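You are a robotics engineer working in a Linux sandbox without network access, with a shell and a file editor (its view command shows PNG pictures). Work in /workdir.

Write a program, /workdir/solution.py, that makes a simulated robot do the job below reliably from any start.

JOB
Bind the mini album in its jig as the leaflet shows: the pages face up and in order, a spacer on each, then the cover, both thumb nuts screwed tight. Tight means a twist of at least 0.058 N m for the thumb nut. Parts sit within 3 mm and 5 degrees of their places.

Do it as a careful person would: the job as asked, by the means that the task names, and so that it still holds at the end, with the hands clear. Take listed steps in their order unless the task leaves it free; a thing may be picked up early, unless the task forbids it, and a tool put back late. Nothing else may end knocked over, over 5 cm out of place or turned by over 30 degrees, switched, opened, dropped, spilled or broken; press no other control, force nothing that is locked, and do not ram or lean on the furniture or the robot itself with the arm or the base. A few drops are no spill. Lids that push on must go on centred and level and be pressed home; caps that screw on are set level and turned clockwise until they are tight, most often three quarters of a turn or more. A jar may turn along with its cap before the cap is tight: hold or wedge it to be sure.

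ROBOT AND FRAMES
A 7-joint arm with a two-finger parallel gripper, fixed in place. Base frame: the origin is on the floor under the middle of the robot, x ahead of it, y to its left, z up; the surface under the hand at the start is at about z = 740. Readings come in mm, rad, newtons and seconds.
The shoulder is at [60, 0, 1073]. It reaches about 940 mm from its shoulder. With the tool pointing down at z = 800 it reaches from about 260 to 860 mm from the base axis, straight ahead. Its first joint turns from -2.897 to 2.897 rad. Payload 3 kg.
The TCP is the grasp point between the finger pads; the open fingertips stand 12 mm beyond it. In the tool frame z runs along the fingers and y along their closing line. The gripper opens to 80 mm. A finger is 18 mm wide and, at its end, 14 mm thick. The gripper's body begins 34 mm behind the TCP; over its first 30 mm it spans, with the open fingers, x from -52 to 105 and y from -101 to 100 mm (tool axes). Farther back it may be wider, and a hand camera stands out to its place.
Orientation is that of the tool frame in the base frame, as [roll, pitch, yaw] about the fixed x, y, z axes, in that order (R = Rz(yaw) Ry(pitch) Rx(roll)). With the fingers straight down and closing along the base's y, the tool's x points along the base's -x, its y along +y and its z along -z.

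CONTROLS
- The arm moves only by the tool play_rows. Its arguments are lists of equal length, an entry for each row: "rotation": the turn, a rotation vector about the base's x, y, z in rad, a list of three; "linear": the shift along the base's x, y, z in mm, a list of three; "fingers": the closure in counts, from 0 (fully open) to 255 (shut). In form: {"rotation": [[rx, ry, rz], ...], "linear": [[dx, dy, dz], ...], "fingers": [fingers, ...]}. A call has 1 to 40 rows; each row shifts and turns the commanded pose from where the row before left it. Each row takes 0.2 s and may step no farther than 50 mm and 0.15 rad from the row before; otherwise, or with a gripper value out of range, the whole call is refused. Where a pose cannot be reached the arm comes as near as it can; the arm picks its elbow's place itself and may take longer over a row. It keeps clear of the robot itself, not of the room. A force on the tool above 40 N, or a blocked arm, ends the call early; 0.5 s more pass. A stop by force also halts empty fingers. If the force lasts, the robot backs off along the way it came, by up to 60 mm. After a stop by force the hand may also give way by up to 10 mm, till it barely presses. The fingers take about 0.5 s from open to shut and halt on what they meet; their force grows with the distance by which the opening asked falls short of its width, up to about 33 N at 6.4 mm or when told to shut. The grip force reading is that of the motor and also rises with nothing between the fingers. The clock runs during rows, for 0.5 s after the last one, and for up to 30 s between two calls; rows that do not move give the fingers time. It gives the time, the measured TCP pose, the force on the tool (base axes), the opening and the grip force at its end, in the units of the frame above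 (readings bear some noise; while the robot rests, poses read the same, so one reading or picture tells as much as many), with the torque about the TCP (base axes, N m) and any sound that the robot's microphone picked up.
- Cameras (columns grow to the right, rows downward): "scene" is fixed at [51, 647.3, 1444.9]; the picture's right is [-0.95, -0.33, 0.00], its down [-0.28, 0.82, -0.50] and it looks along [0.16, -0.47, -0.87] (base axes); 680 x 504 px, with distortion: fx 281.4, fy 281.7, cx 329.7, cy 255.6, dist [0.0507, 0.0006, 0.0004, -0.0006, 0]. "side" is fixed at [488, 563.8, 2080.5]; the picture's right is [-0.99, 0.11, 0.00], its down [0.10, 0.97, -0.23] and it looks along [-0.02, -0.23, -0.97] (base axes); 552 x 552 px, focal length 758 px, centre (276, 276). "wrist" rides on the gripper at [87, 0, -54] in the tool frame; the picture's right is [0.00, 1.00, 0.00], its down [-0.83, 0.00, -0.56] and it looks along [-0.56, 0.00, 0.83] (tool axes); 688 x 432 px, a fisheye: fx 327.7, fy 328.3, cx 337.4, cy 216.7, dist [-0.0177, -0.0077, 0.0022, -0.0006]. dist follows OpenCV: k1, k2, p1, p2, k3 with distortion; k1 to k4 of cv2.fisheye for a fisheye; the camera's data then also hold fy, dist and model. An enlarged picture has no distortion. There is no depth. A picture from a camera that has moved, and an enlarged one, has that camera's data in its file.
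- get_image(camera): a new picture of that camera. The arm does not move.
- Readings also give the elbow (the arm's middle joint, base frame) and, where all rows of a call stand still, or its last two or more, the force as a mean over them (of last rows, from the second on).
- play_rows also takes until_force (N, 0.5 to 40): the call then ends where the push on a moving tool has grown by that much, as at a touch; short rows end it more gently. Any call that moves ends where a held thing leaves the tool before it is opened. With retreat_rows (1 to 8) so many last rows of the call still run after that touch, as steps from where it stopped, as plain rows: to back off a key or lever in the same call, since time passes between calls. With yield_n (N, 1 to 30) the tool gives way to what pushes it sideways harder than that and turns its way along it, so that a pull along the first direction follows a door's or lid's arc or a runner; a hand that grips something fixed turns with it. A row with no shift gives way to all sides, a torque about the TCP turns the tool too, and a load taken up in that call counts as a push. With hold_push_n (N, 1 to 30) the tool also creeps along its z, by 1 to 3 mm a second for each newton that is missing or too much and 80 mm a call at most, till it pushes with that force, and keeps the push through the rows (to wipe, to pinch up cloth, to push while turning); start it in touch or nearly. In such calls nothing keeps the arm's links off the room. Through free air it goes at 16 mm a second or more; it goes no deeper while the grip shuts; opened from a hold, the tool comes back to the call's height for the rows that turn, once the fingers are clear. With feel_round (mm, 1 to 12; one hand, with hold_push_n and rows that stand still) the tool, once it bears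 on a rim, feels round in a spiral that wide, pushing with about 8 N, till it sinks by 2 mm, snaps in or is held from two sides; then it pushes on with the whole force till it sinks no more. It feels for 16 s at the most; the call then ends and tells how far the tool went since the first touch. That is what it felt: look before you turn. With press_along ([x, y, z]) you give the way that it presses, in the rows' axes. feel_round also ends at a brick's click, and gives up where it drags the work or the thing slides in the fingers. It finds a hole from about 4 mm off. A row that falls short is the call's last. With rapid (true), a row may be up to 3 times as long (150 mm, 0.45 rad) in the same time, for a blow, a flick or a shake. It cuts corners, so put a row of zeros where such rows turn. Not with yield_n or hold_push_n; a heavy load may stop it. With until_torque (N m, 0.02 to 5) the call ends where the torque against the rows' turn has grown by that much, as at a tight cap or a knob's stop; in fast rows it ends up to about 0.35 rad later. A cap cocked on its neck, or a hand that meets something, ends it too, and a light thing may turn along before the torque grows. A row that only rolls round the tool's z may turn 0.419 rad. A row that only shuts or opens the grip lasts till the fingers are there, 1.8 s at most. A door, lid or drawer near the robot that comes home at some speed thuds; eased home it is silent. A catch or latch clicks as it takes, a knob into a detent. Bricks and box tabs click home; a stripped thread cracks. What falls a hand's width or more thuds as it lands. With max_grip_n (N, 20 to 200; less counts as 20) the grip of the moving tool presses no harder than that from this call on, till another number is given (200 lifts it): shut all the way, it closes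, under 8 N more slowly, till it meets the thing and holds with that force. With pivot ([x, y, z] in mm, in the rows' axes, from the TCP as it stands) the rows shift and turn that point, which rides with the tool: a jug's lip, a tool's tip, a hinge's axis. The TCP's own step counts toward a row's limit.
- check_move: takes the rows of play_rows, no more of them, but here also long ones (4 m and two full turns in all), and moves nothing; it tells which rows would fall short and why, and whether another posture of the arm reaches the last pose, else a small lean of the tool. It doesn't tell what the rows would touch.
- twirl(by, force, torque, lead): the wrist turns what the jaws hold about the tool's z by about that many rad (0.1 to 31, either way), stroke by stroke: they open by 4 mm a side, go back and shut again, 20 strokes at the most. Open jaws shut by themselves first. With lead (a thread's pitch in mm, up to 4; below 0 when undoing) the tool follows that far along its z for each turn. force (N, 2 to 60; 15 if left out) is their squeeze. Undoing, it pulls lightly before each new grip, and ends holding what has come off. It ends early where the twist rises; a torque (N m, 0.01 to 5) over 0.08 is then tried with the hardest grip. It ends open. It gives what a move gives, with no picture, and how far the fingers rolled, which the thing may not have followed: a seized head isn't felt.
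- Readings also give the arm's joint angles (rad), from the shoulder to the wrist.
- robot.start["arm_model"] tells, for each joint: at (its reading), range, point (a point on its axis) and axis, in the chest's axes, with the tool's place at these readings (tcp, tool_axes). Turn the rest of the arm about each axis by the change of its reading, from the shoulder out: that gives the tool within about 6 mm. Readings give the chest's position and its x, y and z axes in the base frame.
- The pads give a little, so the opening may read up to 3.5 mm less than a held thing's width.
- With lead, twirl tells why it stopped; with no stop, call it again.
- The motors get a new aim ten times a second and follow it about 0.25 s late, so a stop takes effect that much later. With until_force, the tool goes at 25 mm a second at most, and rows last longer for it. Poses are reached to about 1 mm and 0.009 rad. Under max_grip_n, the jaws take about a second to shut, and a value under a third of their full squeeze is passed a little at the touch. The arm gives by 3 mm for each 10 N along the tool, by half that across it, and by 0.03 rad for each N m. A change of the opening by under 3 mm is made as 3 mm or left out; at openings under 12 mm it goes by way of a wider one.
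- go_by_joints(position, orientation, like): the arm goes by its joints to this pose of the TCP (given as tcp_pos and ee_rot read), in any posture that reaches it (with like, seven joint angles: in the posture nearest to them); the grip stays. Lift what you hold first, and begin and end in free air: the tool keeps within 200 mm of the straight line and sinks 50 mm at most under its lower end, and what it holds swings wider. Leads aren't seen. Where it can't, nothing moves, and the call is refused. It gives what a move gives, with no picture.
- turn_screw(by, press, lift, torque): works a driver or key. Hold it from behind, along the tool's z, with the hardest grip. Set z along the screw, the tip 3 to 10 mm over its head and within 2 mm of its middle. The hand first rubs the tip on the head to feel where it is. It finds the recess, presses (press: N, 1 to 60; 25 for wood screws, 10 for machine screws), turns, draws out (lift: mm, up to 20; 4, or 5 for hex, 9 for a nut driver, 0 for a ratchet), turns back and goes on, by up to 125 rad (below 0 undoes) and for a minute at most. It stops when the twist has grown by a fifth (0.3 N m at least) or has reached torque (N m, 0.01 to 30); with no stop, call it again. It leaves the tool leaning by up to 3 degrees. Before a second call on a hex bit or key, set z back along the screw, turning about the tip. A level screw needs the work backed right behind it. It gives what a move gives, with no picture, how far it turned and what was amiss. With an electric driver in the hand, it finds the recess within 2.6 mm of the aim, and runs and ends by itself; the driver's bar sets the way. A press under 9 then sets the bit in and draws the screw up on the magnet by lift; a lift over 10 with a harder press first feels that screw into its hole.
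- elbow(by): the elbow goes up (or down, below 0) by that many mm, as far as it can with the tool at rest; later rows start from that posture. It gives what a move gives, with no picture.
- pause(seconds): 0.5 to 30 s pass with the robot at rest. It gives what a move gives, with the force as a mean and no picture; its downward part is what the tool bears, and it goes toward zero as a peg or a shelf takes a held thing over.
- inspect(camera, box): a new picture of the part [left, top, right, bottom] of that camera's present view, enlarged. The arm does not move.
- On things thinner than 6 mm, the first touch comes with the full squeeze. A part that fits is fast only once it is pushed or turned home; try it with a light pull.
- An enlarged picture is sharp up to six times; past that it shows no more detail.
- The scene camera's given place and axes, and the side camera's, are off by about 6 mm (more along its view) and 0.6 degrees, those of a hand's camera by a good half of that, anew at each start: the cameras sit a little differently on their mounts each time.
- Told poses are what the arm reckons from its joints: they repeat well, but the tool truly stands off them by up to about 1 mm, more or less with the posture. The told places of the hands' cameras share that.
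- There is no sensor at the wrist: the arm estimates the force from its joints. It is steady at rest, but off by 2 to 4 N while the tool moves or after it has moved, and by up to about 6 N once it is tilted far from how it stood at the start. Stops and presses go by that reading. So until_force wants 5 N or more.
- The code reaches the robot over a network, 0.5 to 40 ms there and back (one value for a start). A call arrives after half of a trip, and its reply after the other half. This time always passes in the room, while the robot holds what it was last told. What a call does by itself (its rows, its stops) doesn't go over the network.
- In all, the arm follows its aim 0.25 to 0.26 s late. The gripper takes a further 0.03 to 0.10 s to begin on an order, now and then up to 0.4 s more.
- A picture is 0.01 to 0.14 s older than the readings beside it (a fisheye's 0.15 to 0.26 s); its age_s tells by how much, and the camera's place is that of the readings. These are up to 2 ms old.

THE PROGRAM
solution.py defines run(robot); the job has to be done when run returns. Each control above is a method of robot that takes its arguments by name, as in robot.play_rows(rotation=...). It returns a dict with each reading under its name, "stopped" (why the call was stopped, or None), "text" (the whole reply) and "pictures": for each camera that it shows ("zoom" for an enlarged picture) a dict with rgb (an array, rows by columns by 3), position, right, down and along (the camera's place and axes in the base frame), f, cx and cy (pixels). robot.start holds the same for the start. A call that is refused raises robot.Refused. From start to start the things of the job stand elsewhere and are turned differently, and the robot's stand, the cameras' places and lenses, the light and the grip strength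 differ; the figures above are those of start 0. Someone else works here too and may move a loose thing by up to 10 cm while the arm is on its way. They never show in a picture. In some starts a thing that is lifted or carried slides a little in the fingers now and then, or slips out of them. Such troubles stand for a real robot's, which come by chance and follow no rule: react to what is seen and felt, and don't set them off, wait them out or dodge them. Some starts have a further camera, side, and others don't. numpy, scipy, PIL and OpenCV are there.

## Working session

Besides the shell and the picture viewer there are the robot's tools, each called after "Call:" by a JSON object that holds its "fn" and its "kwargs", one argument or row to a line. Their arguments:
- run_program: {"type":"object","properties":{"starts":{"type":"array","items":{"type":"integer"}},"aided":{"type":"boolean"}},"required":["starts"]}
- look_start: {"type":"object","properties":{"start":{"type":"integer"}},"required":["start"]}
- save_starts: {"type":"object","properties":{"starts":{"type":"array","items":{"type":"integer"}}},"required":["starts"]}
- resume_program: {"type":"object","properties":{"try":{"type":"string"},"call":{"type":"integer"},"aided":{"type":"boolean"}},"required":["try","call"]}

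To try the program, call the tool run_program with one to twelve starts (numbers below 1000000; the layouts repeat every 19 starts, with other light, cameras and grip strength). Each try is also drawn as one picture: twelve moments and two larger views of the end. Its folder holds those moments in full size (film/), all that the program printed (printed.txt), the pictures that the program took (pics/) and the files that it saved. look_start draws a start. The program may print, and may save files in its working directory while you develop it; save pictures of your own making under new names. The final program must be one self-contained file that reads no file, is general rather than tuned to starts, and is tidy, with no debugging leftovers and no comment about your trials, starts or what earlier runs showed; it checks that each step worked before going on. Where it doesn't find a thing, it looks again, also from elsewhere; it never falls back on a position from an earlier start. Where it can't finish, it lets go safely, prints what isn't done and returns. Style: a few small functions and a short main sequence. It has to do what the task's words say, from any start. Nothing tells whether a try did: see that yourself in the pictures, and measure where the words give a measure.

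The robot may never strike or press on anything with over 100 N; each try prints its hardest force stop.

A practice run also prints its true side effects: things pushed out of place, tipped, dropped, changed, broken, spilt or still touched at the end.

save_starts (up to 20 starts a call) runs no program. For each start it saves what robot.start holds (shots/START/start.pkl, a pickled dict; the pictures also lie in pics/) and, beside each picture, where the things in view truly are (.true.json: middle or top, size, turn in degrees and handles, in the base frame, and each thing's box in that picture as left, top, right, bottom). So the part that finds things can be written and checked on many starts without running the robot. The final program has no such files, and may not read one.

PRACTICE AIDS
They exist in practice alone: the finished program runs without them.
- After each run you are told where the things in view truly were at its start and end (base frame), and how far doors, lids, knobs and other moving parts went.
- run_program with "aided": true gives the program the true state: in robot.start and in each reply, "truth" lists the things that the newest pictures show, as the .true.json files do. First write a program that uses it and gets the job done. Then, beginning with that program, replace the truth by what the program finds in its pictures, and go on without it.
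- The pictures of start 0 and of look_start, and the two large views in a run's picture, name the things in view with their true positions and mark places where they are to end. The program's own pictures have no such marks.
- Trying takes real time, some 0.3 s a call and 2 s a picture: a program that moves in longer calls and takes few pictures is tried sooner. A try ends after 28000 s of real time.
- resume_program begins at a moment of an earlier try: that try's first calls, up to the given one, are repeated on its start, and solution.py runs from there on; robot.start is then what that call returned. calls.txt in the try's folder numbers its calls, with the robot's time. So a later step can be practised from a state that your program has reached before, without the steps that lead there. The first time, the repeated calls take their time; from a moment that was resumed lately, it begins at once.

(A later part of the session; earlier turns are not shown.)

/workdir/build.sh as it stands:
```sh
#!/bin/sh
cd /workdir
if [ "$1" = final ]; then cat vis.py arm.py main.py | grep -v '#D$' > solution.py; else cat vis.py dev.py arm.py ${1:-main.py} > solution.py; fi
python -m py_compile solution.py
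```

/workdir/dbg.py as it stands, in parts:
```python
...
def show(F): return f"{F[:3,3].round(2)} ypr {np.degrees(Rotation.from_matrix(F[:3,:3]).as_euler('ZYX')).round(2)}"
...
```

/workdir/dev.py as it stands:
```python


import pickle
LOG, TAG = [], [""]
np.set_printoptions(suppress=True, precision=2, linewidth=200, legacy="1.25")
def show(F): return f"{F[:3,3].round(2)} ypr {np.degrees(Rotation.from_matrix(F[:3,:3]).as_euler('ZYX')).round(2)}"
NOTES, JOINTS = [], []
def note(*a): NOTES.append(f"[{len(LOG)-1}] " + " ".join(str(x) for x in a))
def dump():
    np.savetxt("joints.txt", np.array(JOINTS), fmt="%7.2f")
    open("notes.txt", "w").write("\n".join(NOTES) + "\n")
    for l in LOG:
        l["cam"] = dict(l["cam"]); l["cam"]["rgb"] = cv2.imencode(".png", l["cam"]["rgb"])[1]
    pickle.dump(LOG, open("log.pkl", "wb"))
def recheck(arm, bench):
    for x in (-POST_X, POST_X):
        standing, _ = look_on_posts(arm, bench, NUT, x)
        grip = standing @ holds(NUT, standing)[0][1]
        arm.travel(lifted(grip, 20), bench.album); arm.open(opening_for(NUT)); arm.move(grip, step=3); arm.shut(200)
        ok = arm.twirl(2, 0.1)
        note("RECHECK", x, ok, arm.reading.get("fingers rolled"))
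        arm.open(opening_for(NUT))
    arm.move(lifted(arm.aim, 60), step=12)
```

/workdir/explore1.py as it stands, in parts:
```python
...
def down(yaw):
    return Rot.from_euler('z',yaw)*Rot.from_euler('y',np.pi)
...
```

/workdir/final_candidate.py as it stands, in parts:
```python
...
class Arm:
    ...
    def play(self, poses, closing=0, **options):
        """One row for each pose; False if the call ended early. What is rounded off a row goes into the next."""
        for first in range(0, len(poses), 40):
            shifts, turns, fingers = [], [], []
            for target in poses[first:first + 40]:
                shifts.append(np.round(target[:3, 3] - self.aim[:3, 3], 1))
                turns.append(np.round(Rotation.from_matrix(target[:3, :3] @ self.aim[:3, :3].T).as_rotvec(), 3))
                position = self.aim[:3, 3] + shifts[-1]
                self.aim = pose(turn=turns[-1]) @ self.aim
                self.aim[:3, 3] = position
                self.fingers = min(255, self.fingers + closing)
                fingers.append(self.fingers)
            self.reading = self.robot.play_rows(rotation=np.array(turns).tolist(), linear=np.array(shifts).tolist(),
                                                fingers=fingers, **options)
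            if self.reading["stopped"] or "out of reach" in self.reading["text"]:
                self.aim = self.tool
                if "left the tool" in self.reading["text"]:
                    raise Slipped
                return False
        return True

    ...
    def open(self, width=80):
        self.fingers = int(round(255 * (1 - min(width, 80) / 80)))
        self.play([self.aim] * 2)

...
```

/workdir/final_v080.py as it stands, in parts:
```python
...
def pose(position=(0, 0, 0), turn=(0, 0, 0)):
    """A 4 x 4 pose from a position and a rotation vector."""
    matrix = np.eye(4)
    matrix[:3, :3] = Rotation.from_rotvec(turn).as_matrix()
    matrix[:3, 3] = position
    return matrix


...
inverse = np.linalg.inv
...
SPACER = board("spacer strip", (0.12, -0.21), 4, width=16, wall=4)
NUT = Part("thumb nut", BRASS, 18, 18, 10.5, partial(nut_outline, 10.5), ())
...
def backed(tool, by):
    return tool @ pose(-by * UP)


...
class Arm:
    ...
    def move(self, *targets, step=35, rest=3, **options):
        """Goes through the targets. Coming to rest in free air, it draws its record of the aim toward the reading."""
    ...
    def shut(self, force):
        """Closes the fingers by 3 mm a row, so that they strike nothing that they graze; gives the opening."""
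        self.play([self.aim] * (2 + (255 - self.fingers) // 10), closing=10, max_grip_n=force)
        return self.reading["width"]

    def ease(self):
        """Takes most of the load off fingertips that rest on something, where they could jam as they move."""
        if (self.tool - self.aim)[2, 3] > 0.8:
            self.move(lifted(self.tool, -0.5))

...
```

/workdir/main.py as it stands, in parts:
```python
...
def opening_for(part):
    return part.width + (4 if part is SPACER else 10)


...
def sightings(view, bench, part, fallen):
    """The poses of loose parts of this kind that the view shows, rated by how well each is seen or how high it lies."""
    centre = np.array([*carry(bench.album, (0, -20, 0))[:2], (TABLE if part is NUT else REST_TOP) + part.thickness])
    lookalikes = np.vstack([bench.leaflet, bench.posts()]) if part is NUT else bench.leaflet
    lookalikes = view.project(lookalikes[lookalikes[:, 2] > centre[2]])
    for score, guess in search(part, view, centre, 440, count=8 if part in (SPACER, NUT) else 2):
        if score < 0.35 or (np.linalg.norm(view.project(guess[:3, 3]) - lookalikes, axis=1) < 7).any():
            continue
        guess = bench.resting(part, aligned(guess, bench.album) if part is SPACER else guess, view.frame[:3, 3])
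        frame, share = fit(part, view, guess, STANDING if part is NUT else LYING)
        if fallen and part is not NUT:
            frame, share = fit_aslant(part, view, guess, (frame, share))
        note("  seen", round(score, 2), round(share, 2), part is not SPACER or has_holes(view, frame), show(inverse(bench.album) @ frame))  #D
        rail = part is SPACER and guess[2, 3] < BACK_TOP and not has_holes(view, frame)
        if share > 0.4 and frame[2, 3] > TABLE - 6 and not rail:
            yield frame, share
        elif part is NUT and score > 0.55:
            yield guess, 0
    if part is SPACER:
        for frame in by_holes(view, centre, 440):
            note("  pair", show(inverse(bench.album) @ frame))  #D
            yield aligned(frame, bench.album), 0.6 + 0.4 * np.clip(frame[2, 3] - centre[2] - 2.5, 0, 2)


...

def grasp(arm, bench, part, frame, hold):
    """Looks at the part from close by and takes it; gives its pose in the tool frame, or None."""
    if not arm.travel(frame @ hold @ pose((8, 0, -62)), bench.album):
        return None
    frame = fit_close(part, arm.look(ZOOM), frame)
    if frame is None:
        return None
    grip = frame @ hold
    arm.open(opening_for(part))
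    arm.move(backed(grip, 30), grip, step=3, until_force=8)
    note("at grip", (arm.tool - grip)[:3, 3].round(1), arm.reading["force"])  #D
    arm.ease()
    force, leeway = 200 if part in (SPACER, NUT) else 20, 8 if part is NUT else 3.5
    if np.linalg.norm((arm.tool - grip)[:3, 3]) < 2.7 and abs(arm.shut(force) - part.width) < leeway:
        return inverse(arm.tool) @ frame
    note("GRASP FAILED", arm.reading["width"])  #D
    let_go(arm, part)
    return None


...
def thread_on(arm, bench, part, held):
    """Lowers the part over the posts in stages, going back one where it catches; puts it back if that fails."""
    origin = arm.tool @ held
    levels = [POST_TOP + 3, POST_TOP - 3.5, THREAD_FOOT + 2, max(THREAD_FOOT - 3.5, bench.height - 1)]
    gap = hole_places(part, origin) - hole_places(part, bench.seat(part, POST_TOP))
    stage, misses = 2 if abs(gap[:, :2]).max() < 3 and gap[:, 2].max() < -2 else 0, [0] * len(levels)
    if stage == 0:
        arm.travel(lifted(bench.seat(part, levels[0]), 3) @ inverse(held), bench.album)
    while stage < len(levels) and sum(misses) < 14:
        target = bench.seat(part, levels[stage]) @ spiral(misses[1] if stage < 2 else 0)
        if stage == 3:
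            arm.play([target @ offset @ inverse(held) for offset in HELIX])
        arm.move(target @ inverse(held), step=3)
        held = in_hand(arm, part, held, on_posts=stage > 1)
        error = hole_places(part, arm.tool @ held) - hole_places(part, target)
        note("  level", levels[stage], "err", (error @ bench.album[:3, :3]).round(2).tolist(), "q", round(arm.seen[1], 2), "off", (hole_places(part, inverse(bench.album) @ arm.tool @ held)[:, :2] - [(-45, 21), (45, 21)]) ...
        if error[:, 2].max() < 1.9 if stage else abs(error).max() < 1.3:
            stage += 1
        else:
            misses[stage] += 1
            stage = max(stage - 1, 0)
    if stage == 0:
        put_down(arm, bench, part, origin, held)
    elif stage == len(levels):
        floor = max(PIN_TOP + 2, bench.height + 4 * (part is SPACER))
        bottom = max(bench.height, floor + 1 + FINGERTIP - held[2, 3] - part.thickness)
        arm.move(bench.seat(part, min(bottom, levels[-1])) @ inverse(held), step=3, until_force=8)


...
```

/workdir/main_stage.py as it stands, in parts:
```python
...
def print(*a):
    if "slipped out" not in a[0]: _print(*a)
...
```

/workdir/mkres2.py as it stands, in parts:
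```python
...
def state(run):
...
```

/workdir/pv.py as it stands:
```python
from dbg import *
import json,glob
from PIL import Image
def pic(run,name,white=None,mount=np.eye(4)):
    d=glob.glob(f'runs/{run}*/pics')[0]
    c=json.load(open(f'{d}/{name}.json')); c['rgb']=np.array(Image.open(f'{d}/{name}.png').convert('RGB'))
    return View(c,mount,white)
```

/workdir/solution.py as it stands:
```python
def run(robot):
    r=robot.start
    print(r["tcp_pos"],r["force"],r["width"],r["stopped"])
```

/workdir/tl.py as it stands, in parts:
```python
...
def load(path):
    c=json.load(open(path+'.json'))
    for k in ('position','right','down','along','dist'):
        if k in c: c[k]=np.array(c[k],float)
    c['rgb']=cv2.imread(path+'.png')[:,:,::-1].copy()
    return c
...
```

Call:
{"fn": "resume_program", "kwargs": {
  "try": "080_start280",
  "call": 29
}}

```text
start 280: the program ran to its end; ended at 56 s after 0 calls; force stops 0; side effects: album heart is still touched; picture: runs/086_start280/film.png
truly, at the start (base frame, mm): heart page middle [387.0, 378.0, 755.0], turned -44.0 degrees; spacer strip middle [368.0, 148.0, 754.0], turned -56.0 degrees; star page middle [639.0, 22.0, 755.0], turned -47.0 degrees; spacer strip middle [396.0, 167.0, 754.0], turned -56.0 degrees; leaf page middle [322.0, 315.0, 755.0], turned -47.0 degrees; spacer strip middle [424.0, 186.0, 754.0], turned -56.0 degrees; butterfly page middle [764.0, 151.0, 755.0], turned -41.0 degrees; spacer strip middle [452.0, 205.0, 754.0], turned -56.0 degrees; flower page middle [451.0, 440.0, 755.0], turned -48.0 degrees; spacer strip middle [480.0, 225.0, 754.0], turned -56.0 degrees; album cover middle [702.0, 86.0, 753.0], turned -43.0 degrees; thumb nut middle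 [245.0, 379.0, 746.0], turned -103.0 degrees; thumb nut middle [540.0, 110.0, 746.0], turned 158.0 degrees; page rest middle [387.0, 378.0, 746.0], turned -46.0 degrees; spacer rest middle [424.0, 186.0, 746.0], turned -56.0 degrees; album back middle [559.0, 258.0, 778.0], turned -45.0 degrees
truly, at the end (base frame, mm): heart page middle [558.0, 259.0, 807.0], turned -45.0 degrees; spacer strip middle [368.0, 148.0, 754.0], turned -56.0 degrees; star page middle [639.0, 22.0, 755.0], turned -47.0 degrees; spacer strip middle [396.0, 167.0, 754.0], turned -56.0 degrees; leaf page middle [322.0, 315.0, 755.0], turned -47.0 degrees; spacer strip middle [424.0, 186.0, 754.0], turned -56.0 degrees; butterfly page middle [764.0, 151.0, 755.0], turned -41.0 degrees; spacer strip middle [452.0, 205.0, 754.0], turned -56.0 degrees; flower page middle [451.0, 440.0, 755.0], turned -48.0 degrees; spacer strip middle [480.0, 225.0, 754.0], turned -56.0 degrees; album cover middle [702.0, 86.0, 753.0], turned -43.0 degrees; thumb nut middle [245.0, 379.0, 746.0], turned -103.0 degrees; thumb nut middle [540.0, 110.0, 746.0], turned 158.0 degrees; album back middle [559.0, 258.0, 778.0], turned -45.0 degrees; spacer rest middle [424.0, 186.0, 746.0], turned -56.0 degrees; page rest middle [387.0, 378.0, 746.0], turned -46.0 degrees
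[558.2, 259.6, 813.6] [0.9, 0.7, 0.5] 57.1 None
```

```bash
cd /workdir && head -22 runs/080_start280/calls.txt | tr '\n' ';' | sed 's/play_rows/p/g'; echo; head -22 runs/081_start280/calls.txt | tr '\n' ';' | sed 's/play_rows/p/g'; cat > t280.py <<'E'
from mkres2 import *
for run in ('080_start280','081_start280'):
    st=state(run); print(show(st['album']),show(st['mount']))
    for f in sorted(glob.glob(f'runs/{run}/pics/0[012]*.json'))[2:14]:
        if 'true' not in f: print(f[-14:-5],[round(x,1) for x in json.load(open(f))['position']],end='; ')
    print()
E
python t280.py
```

```text
1 3.5 s p;2 3.5 s get_image;3 5.9 s p;4 5.9 s get_image;5 7.6 s p;6 7.6 s get_image;7 10.0 s p;8 10.0 s inspect;9 13.3 s p;10 13.3 s inspect;11 17.4 s p;12 17.4 s inspect;13 21.6 s p;14 21.6 s inspect;15 24.3 s p;16 24.3 s inspect;17 26.4 s p;18 26.4 s inspect;19 28.0 s p;20 32.1 s p;21 32.1 s get_image;22 38.0 s p;
1 3.6 s p;2 3.6 s get_image;3 6.0 s p;4 6.0 s get_image;5 7.7 s p;6 7.7 s get_image;7 10.1 s p;8 10.1 s inspect;9 13.4 s p;10 13.4 s inspect;11 17.5 s p;12 17.5 s inspect;13 21.7 s p;14 21.7 s inspect;15 24.4 s p;16 24.4 s inspect;17 26.6 s p;18 26.6 s inspect;19 28.5 s p;20 32.6 s p;21 32.6 s get_image;22 39.1 s p;[558.16 258.96 759.05] ypr [-44.98  -0.05  -0.12] [-2.92  0.42 -0.82] ypr [ 0.25 -0.28  0.09]
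000_wrist [233.4, 365.4, 1139.1]; 002_wrist [502.7, 186.6, 1136.3]; 005_wrist [433.2, 193.2, 1082.8]; 007_wrist [489.6, 136.7, 1083.0]; /009_zoom [494.3, 199.4, 922.0]; /012_zoom [614.9, 198.2, 886.6]; /014_zoom [520.5, 225.3, 937.2]; /017_zoom [532.0, 321.8, 926.7]; /019_zoom [494.6, 285.1, 926.6]; /021_zoom [494.0, 322.9, 867.7]; 025_wrist [493.9, 194.6, 1136.5]; /028_zoom [319.4, 442.0, 876.8]; 
[558.78 258.6  759.02] ypr [-45.04  -0.02  -0.05] [-3.06 -0.24 -0.86] ypr [ 0.29 -0.3  -0.13]
000_wrist [233.4, 365.4, 1139.1]; 002_wrist [503.0, 187.2, 1136.0]; 005_wrist [431.8, 193.9, 1083.4]; 007_wrist [488.5, 137.2, 1082.8]; /009_zoom [494.5, 199.1, 921.8]; /012_zoom [614.3, 196.3, 885.9]; /014_zoom [519.5, 224.9, 937.2]; /017_zoom [532.5, 322.2, 927.1]; /019_zoom [495.6, 284.3, 927.2]; /021_zoom [495.3, 321.9, 867.9]; 025_wrist [494.1, 194.2, 1136.0]; /028_zoom [319.2, 442.4, 875.7]; 
```

```bash
cd /workdir && cp final_v080.py solution.py && python - <<'E'
m=open('main.py').read()
def rep(s,o,n):
    assert s.count(o)==1,(o,s.count(o)); return s.replace(o,n)
m=rep(m,'''        arm.move(target @ inverse(held), step=3)
        held = in_hand''','''        arm.move(target @ inverse(held), step=1.5)
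        held = in_hand''')
m=rep(m,'0.6 + 0.4 * np.clip(','0.6 + 0.4 * fallen * np.clip(')
m=rep(m,'''    grip = frame @ hold
    arm.open(opening_for(part))
    arm.move(backed(grip, 30), grip, step=3, until_force=8)
    note("at grip", (arm.tool - grip)[:3, 3].round(1), arm.reading["force"])  #D
    arm.ease()
    force, leeway = 200 if part in (SPACER, NUT) else 20, 8 if part is NUT else 3.5
    if np.linalg.norm((arm.tool - grip)[:3, 3]) < 2.7 and abs(arm.shut(force) - part.width) < leeway:
        return inverse(arm.tool) @ frame
''','''    arm.open(opening_for(part))
    frame = straddle(arm, frame, hold)
    force, leeway = 200 if part in (SPACER, NUT) else 20, 8 if part is NUT else 3.5
    if frame is not None and abs(arm.shut(force) - part.width) < leeway:
        return inverse(arm.tool) @ frame
''')
m=rep(m,'''def grasp(arm, bench, part, frame, hold):''','''def straddle(arm, frame, hold):
    """Lowers the fingers round a part, a little to either side if one lands on something. Gives the pose
    that the part will have between the shut fingers, or None if they do not get down."""
    for aside, above in ((0, 30), (1.2, 9), (-1.2, 9)):
        place = frame @ pose((0, aside, 0))
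        arm.move(backed(place @ hold, above), place @ hold, step=3, until_force=8)
        note("at grip", aside, (arm.tool - place @ hold)[:3, 3].round(1), arm.reading["force"])  #D
        arm.ease()
        if np.linalg.norm((arm.tool - place @ hold)[:3, 3]) < 2.7:
            return place
    return None


def grasp(arm, bench, part, frame, hold):''')
open('main.py','w').write(m)
L=[l.split() for l in open('runs/080_start277/calls.txt')]
p=0;o=[]
for n,t,_,c in L:
    t=float(t); o.append((int(n),f"{n}:{t-p:.1f}" if c=='play_rows' else f"{n}:{c[:3].upper()}" + (f"{t-p:.0f}" if c=='twirl' else ''))); p=t
print(' '.join(s for n,s in o if 290<n))
E
ls runs/080_start277/pics/*.png | sed 's/.*\///; s/.png//' | awk -F_ '$1>330' | tr '\n' ' '; grep -n "get_image" runs/081_start280/calls.txt | sed -n 9,14p
```

```text
291:1.3 292:INS 293:1.6 294:1.1 295:1.3 296:3.5 297:1.6 298:INS 299:2.6 300:GET 301:4.2 302:INS 303:3.8 304:5.5 305:2.9 306:1.9 307:3.8 308:INS 309:1.1 310:1.7 311:2.4 312:1.1 313:2.1 314:1.1 315:3.5 316:INS 317:3.6 318:INS 319:1.6 320:INS 321:1.4 322:5.5 323:2.8 324:1.3 325:1.0 326:0.7 327:3.5 328:1.3 329:INS 330:2.4 331:GET 332:4.2 333:INS 334:1.4 335:5.5 336:2.6 337:1.1 338:2.9 339:2.7 340:1.5 341:2.1 342:1.4 343:3.5 344:INS 345:3.5 346:INS 347:1.6 348:INS 349:1.4 350:5.6 351:2.7 352:1.1 353:1.7 354:INS 355:1.3 356:2.1 357:0.9 358:TWI36 359:1.1 360:TWI28 361:1.1 362:TWI36 363:1.1 364:TWI28 365:1.1 366:TWI33 367:1.1 368:TWI11 369:0.9 370:1.1 371:3.3 372:1.4 373:INS 374:2.4 375:GET 376:4.0 377:INS 378:1.4 379:5.5 380:2.7 381:1.9 382:3.7 383:2.8 384:1.1 385:2.1 386:1.3 387:3.5 388:INS 389:3.6 390:INS 391:1.5 392:INS 393:1.4 394:5.5 395:2.8 396:1.1 397:1.7 398:INS 399:1.3 400:2.1 401:0.9 402:TWI36 403:1.1 404:TWI28 405:1.1 406:TWI36 407:1.1 408:TWI29 409:1.1 410:TWI34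 411:1.1 412:TWI11 413:0.9 414:1.2 415:3.9 416:1.3 417:INS 418:3.9 419:1.1 420:2.5 421:2.6 422:TWI12 423:1.1 424:TWI11 425:0.9 426:1.1 427:2.9 428:1.1 429:INS 430:3.9 431:1.3 432:2.5 433:2.5 434:TWI11 435:1.1 436:TWI11 437:0.9 438:1.1 439:3.7 440:1.1 441:INS 442:1.7 443:INS
331_zoom 335_zoom 341_zoom 343_wrist 345_zoom 352_zoom 360_zoom 362_zoom 364_zoom 374_zoom 376_wrist 378_zoom 390_zoom 392_zoom 394_zoom 400_zoom 422_zoom 424_wrist 426_zoom 438_zoom 440_zoom 442_zoom 448_zoom 470_zoom 483_zoom 495_zoom 497_zoom 131:131 253.3 s get_image
155:155 300.9 s get_image
168:168 329.3 s get_image
178:178 353.2 s get_image
188:188 376.4 s get_image
198:198 398.8 s get_image
```

```bash
cd /workdir && python mkres2.py 081_start280 14 'thread_on(arm, bench, SPACER, fetch(arm, bench, SPACER, pose((368.6,148.4,802)))); arm.release(22); look_on_posts(arm, bench, SPACER)' && ./build.sh main_r.py
```

```text
[558.78 258.6  759.02] ypr [-45.04  -0.02  -0.05]
```

Call:
{"fn": "resume_program", "kwargs": {
  "try": "081_start280",
  "call": 167
}}

```text
start 280: the program ran to its end; ended at 378 s after 26 calls; force stops 0; side effects: none; picture: runs/087_start280/film.png
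truly, at the start (base frame, mm): heart page middle [387.0, 378.0, 755.0], turned -44.0 degrees; spacer strip middle [368.0, 148.0, 754.0], turned -56.0 degrees; star page middle [639.0, 22.0, 755.0], turned -47.0 degrees; spacer strip middle [396.0, 167.0, 754.0], turned -56.0 degrees; leaf page middle [322.0, 315.0, 755.0], turned -47.0 degrees; spacer strip middle [424.0, 186.0, 754.0], turned -56.0 degrees; butterfly page middle [764.0, 151.0, 755.0], turned -41.0 degrees; spacer strip middle [452.0, 205.0, 754.0], turned -56.0 degrees; flower page middle [451.0, 440.0, 755.0], turned -48.0 degrees; spacer strip middle [480.0, 225.0, 754.0], turned -56.0 degrees; album cover middle [702.0, 86.0, 753.0], turned -43.0 degrees; thumb nut middle [245.0, 379.0, 746.0], turned -103.0 degrees; thumb nut middle [540.0, 110.0, 746.0], turned 158.0 degrees; page rest middle [387.0, 378.0, 746.0], turned -46.0 degrees; spacer rest middle [424.0, 186.0, 746.0], turned -56.0 degrees; album back middle [559.0, 258.0, 778.0], turned -45.0 degrees
truly, at the end (base frame, mm): heart page middle [559.0, 258.0, 762.0], turned -45.0 degrees; spacer strip middle [573.0, 273.0, 775.0], turned -45.0 degrees; star page middle [559.0, 258.0, 768.0], turned -45.0 degrees; spacer strip middle [396.0, 167.0, 754.0], turned -56.0 degrees; leaf page middle [559.0, 258.0, 774.0], turned -45.0 degrees; spacer strip middle [424.0, 186.0, 754.0], turned -56.0 degrees; butterfly page middle [764.0, 151.0, 755.0], turned -41.0 degrees; spacer strip middle [573.0, 273.0, 769.0], turned -45.0 degrees; flower page middle [451.0, 440.0, 755.0], turned -48.0 degrees; spacer strip middle [574.0, 273.0, 763.0], turned -45.0 degrees; album cover middle [702.0, 86.0, 753.0], turned -43.0 degrees; thumb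 nut middle [245.0, 379.0, 746.0], turned -103.0 degrees; thumb nut middle [540.0, 110.0, 746.0], turned 158.0 degrees; album back middle [559.0, 258.0, 778.0], turned -45.0 degrees; spacer rest middle [424.0, 186.0, 746.0], turned -56.0 degrees; page rest middle [387.0, 378.0, 746.0], turned -46.0 degrees
```

```bash
cd /workdir && grep -v "seen\|pair\|holes\|spine\|posts" runs/087_start280/notes.txt | cut -c1-165 | head -30
```

```text
[0] hold -13.2 [ -55.28 -211.83   -3.97] ypr [-10.39   0.03   0.04] lean 0.0 0.0 1.0 [132.   54.  140.  131.  124.7]
[1] close spacer strip 0.78 [370.28 149.26 755.97] ypr [-55.55   0.01   0.6 ]
[1] STOP stopped in row 22: the force on the tool changed by as much as was asked; the commanded po [370.3, 149.6, 767.9] [-0.3, -1.5, 2.3] 19.8 345.8
[1] at grip 0 [0.1 0.4 3.4] [-0.3, -1.5, 2.3]
[1] STOP stopped in row 6: the force on the tool changed by as much as was asked; the commanded pos [371.1, 149.9, 768.0] [-0.6, -1.5, 2.0] 19.8 347.4
[1] at grip 1.2 [-0.1  0.   3.5] [-0.6, -1.5, 2.0]
[1] at grip -1.2 [-0.4 -0.1  0.1] [0.1, -0.3, 0.2]
[2]   level 44 err [[0.35, -0.42, -0.3], [0.35, -0.81, 0.29]] q 0.87 off [[0.35, -0.42], [0.35, -0.81]] F -0.3 held [ 0.  -0.2  8.6] 15.0
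[3]   level 37.5 err [[0.22, 0.45, 0.45], [0.22, 0.12, 0.43]] q 0.85 off [[0.22, 0.45], [0.22, 0.12]] F 0.6 held [-0.2  0.3  8.6] 15.0
[4]   level 34 err [[0.06, -0.48, -0.04], [0.06, -0.04, -0.7]] q 0.87 off [[0.06, -0.48], [0.06, -0.04]] F -0.5 held [-0.3  0.   8.5] 15.0
[5]   level 28.5 err [[-0.46, -0.04, -0.17], [-0.46, 0.05, -0.59]] q 0.66 off [[-0.46, -0.04], [-0.46, 0.05]] F -1.1 held [-0.1  0.1  8.4] 15.0
[6] PLACED spacer strip [-0.16 -0.26  0.09] ypr [ 0.02 -0.04  0.  ] [0.97, 0.97, 0.01, 0.02, 0.03, 0.0] 378.4
```

```bash
cd /workdir && ./build.sh final; awk 'length>120' solution.py; grep -n 'note(\|TAG\|LOG\|#D\|JOINTS\|dump' solution.py; for f in vis arm main; do cp $f.py ${f}_v088.py; done; cp solution.py final_v088.py
```

```text
(no output)
```

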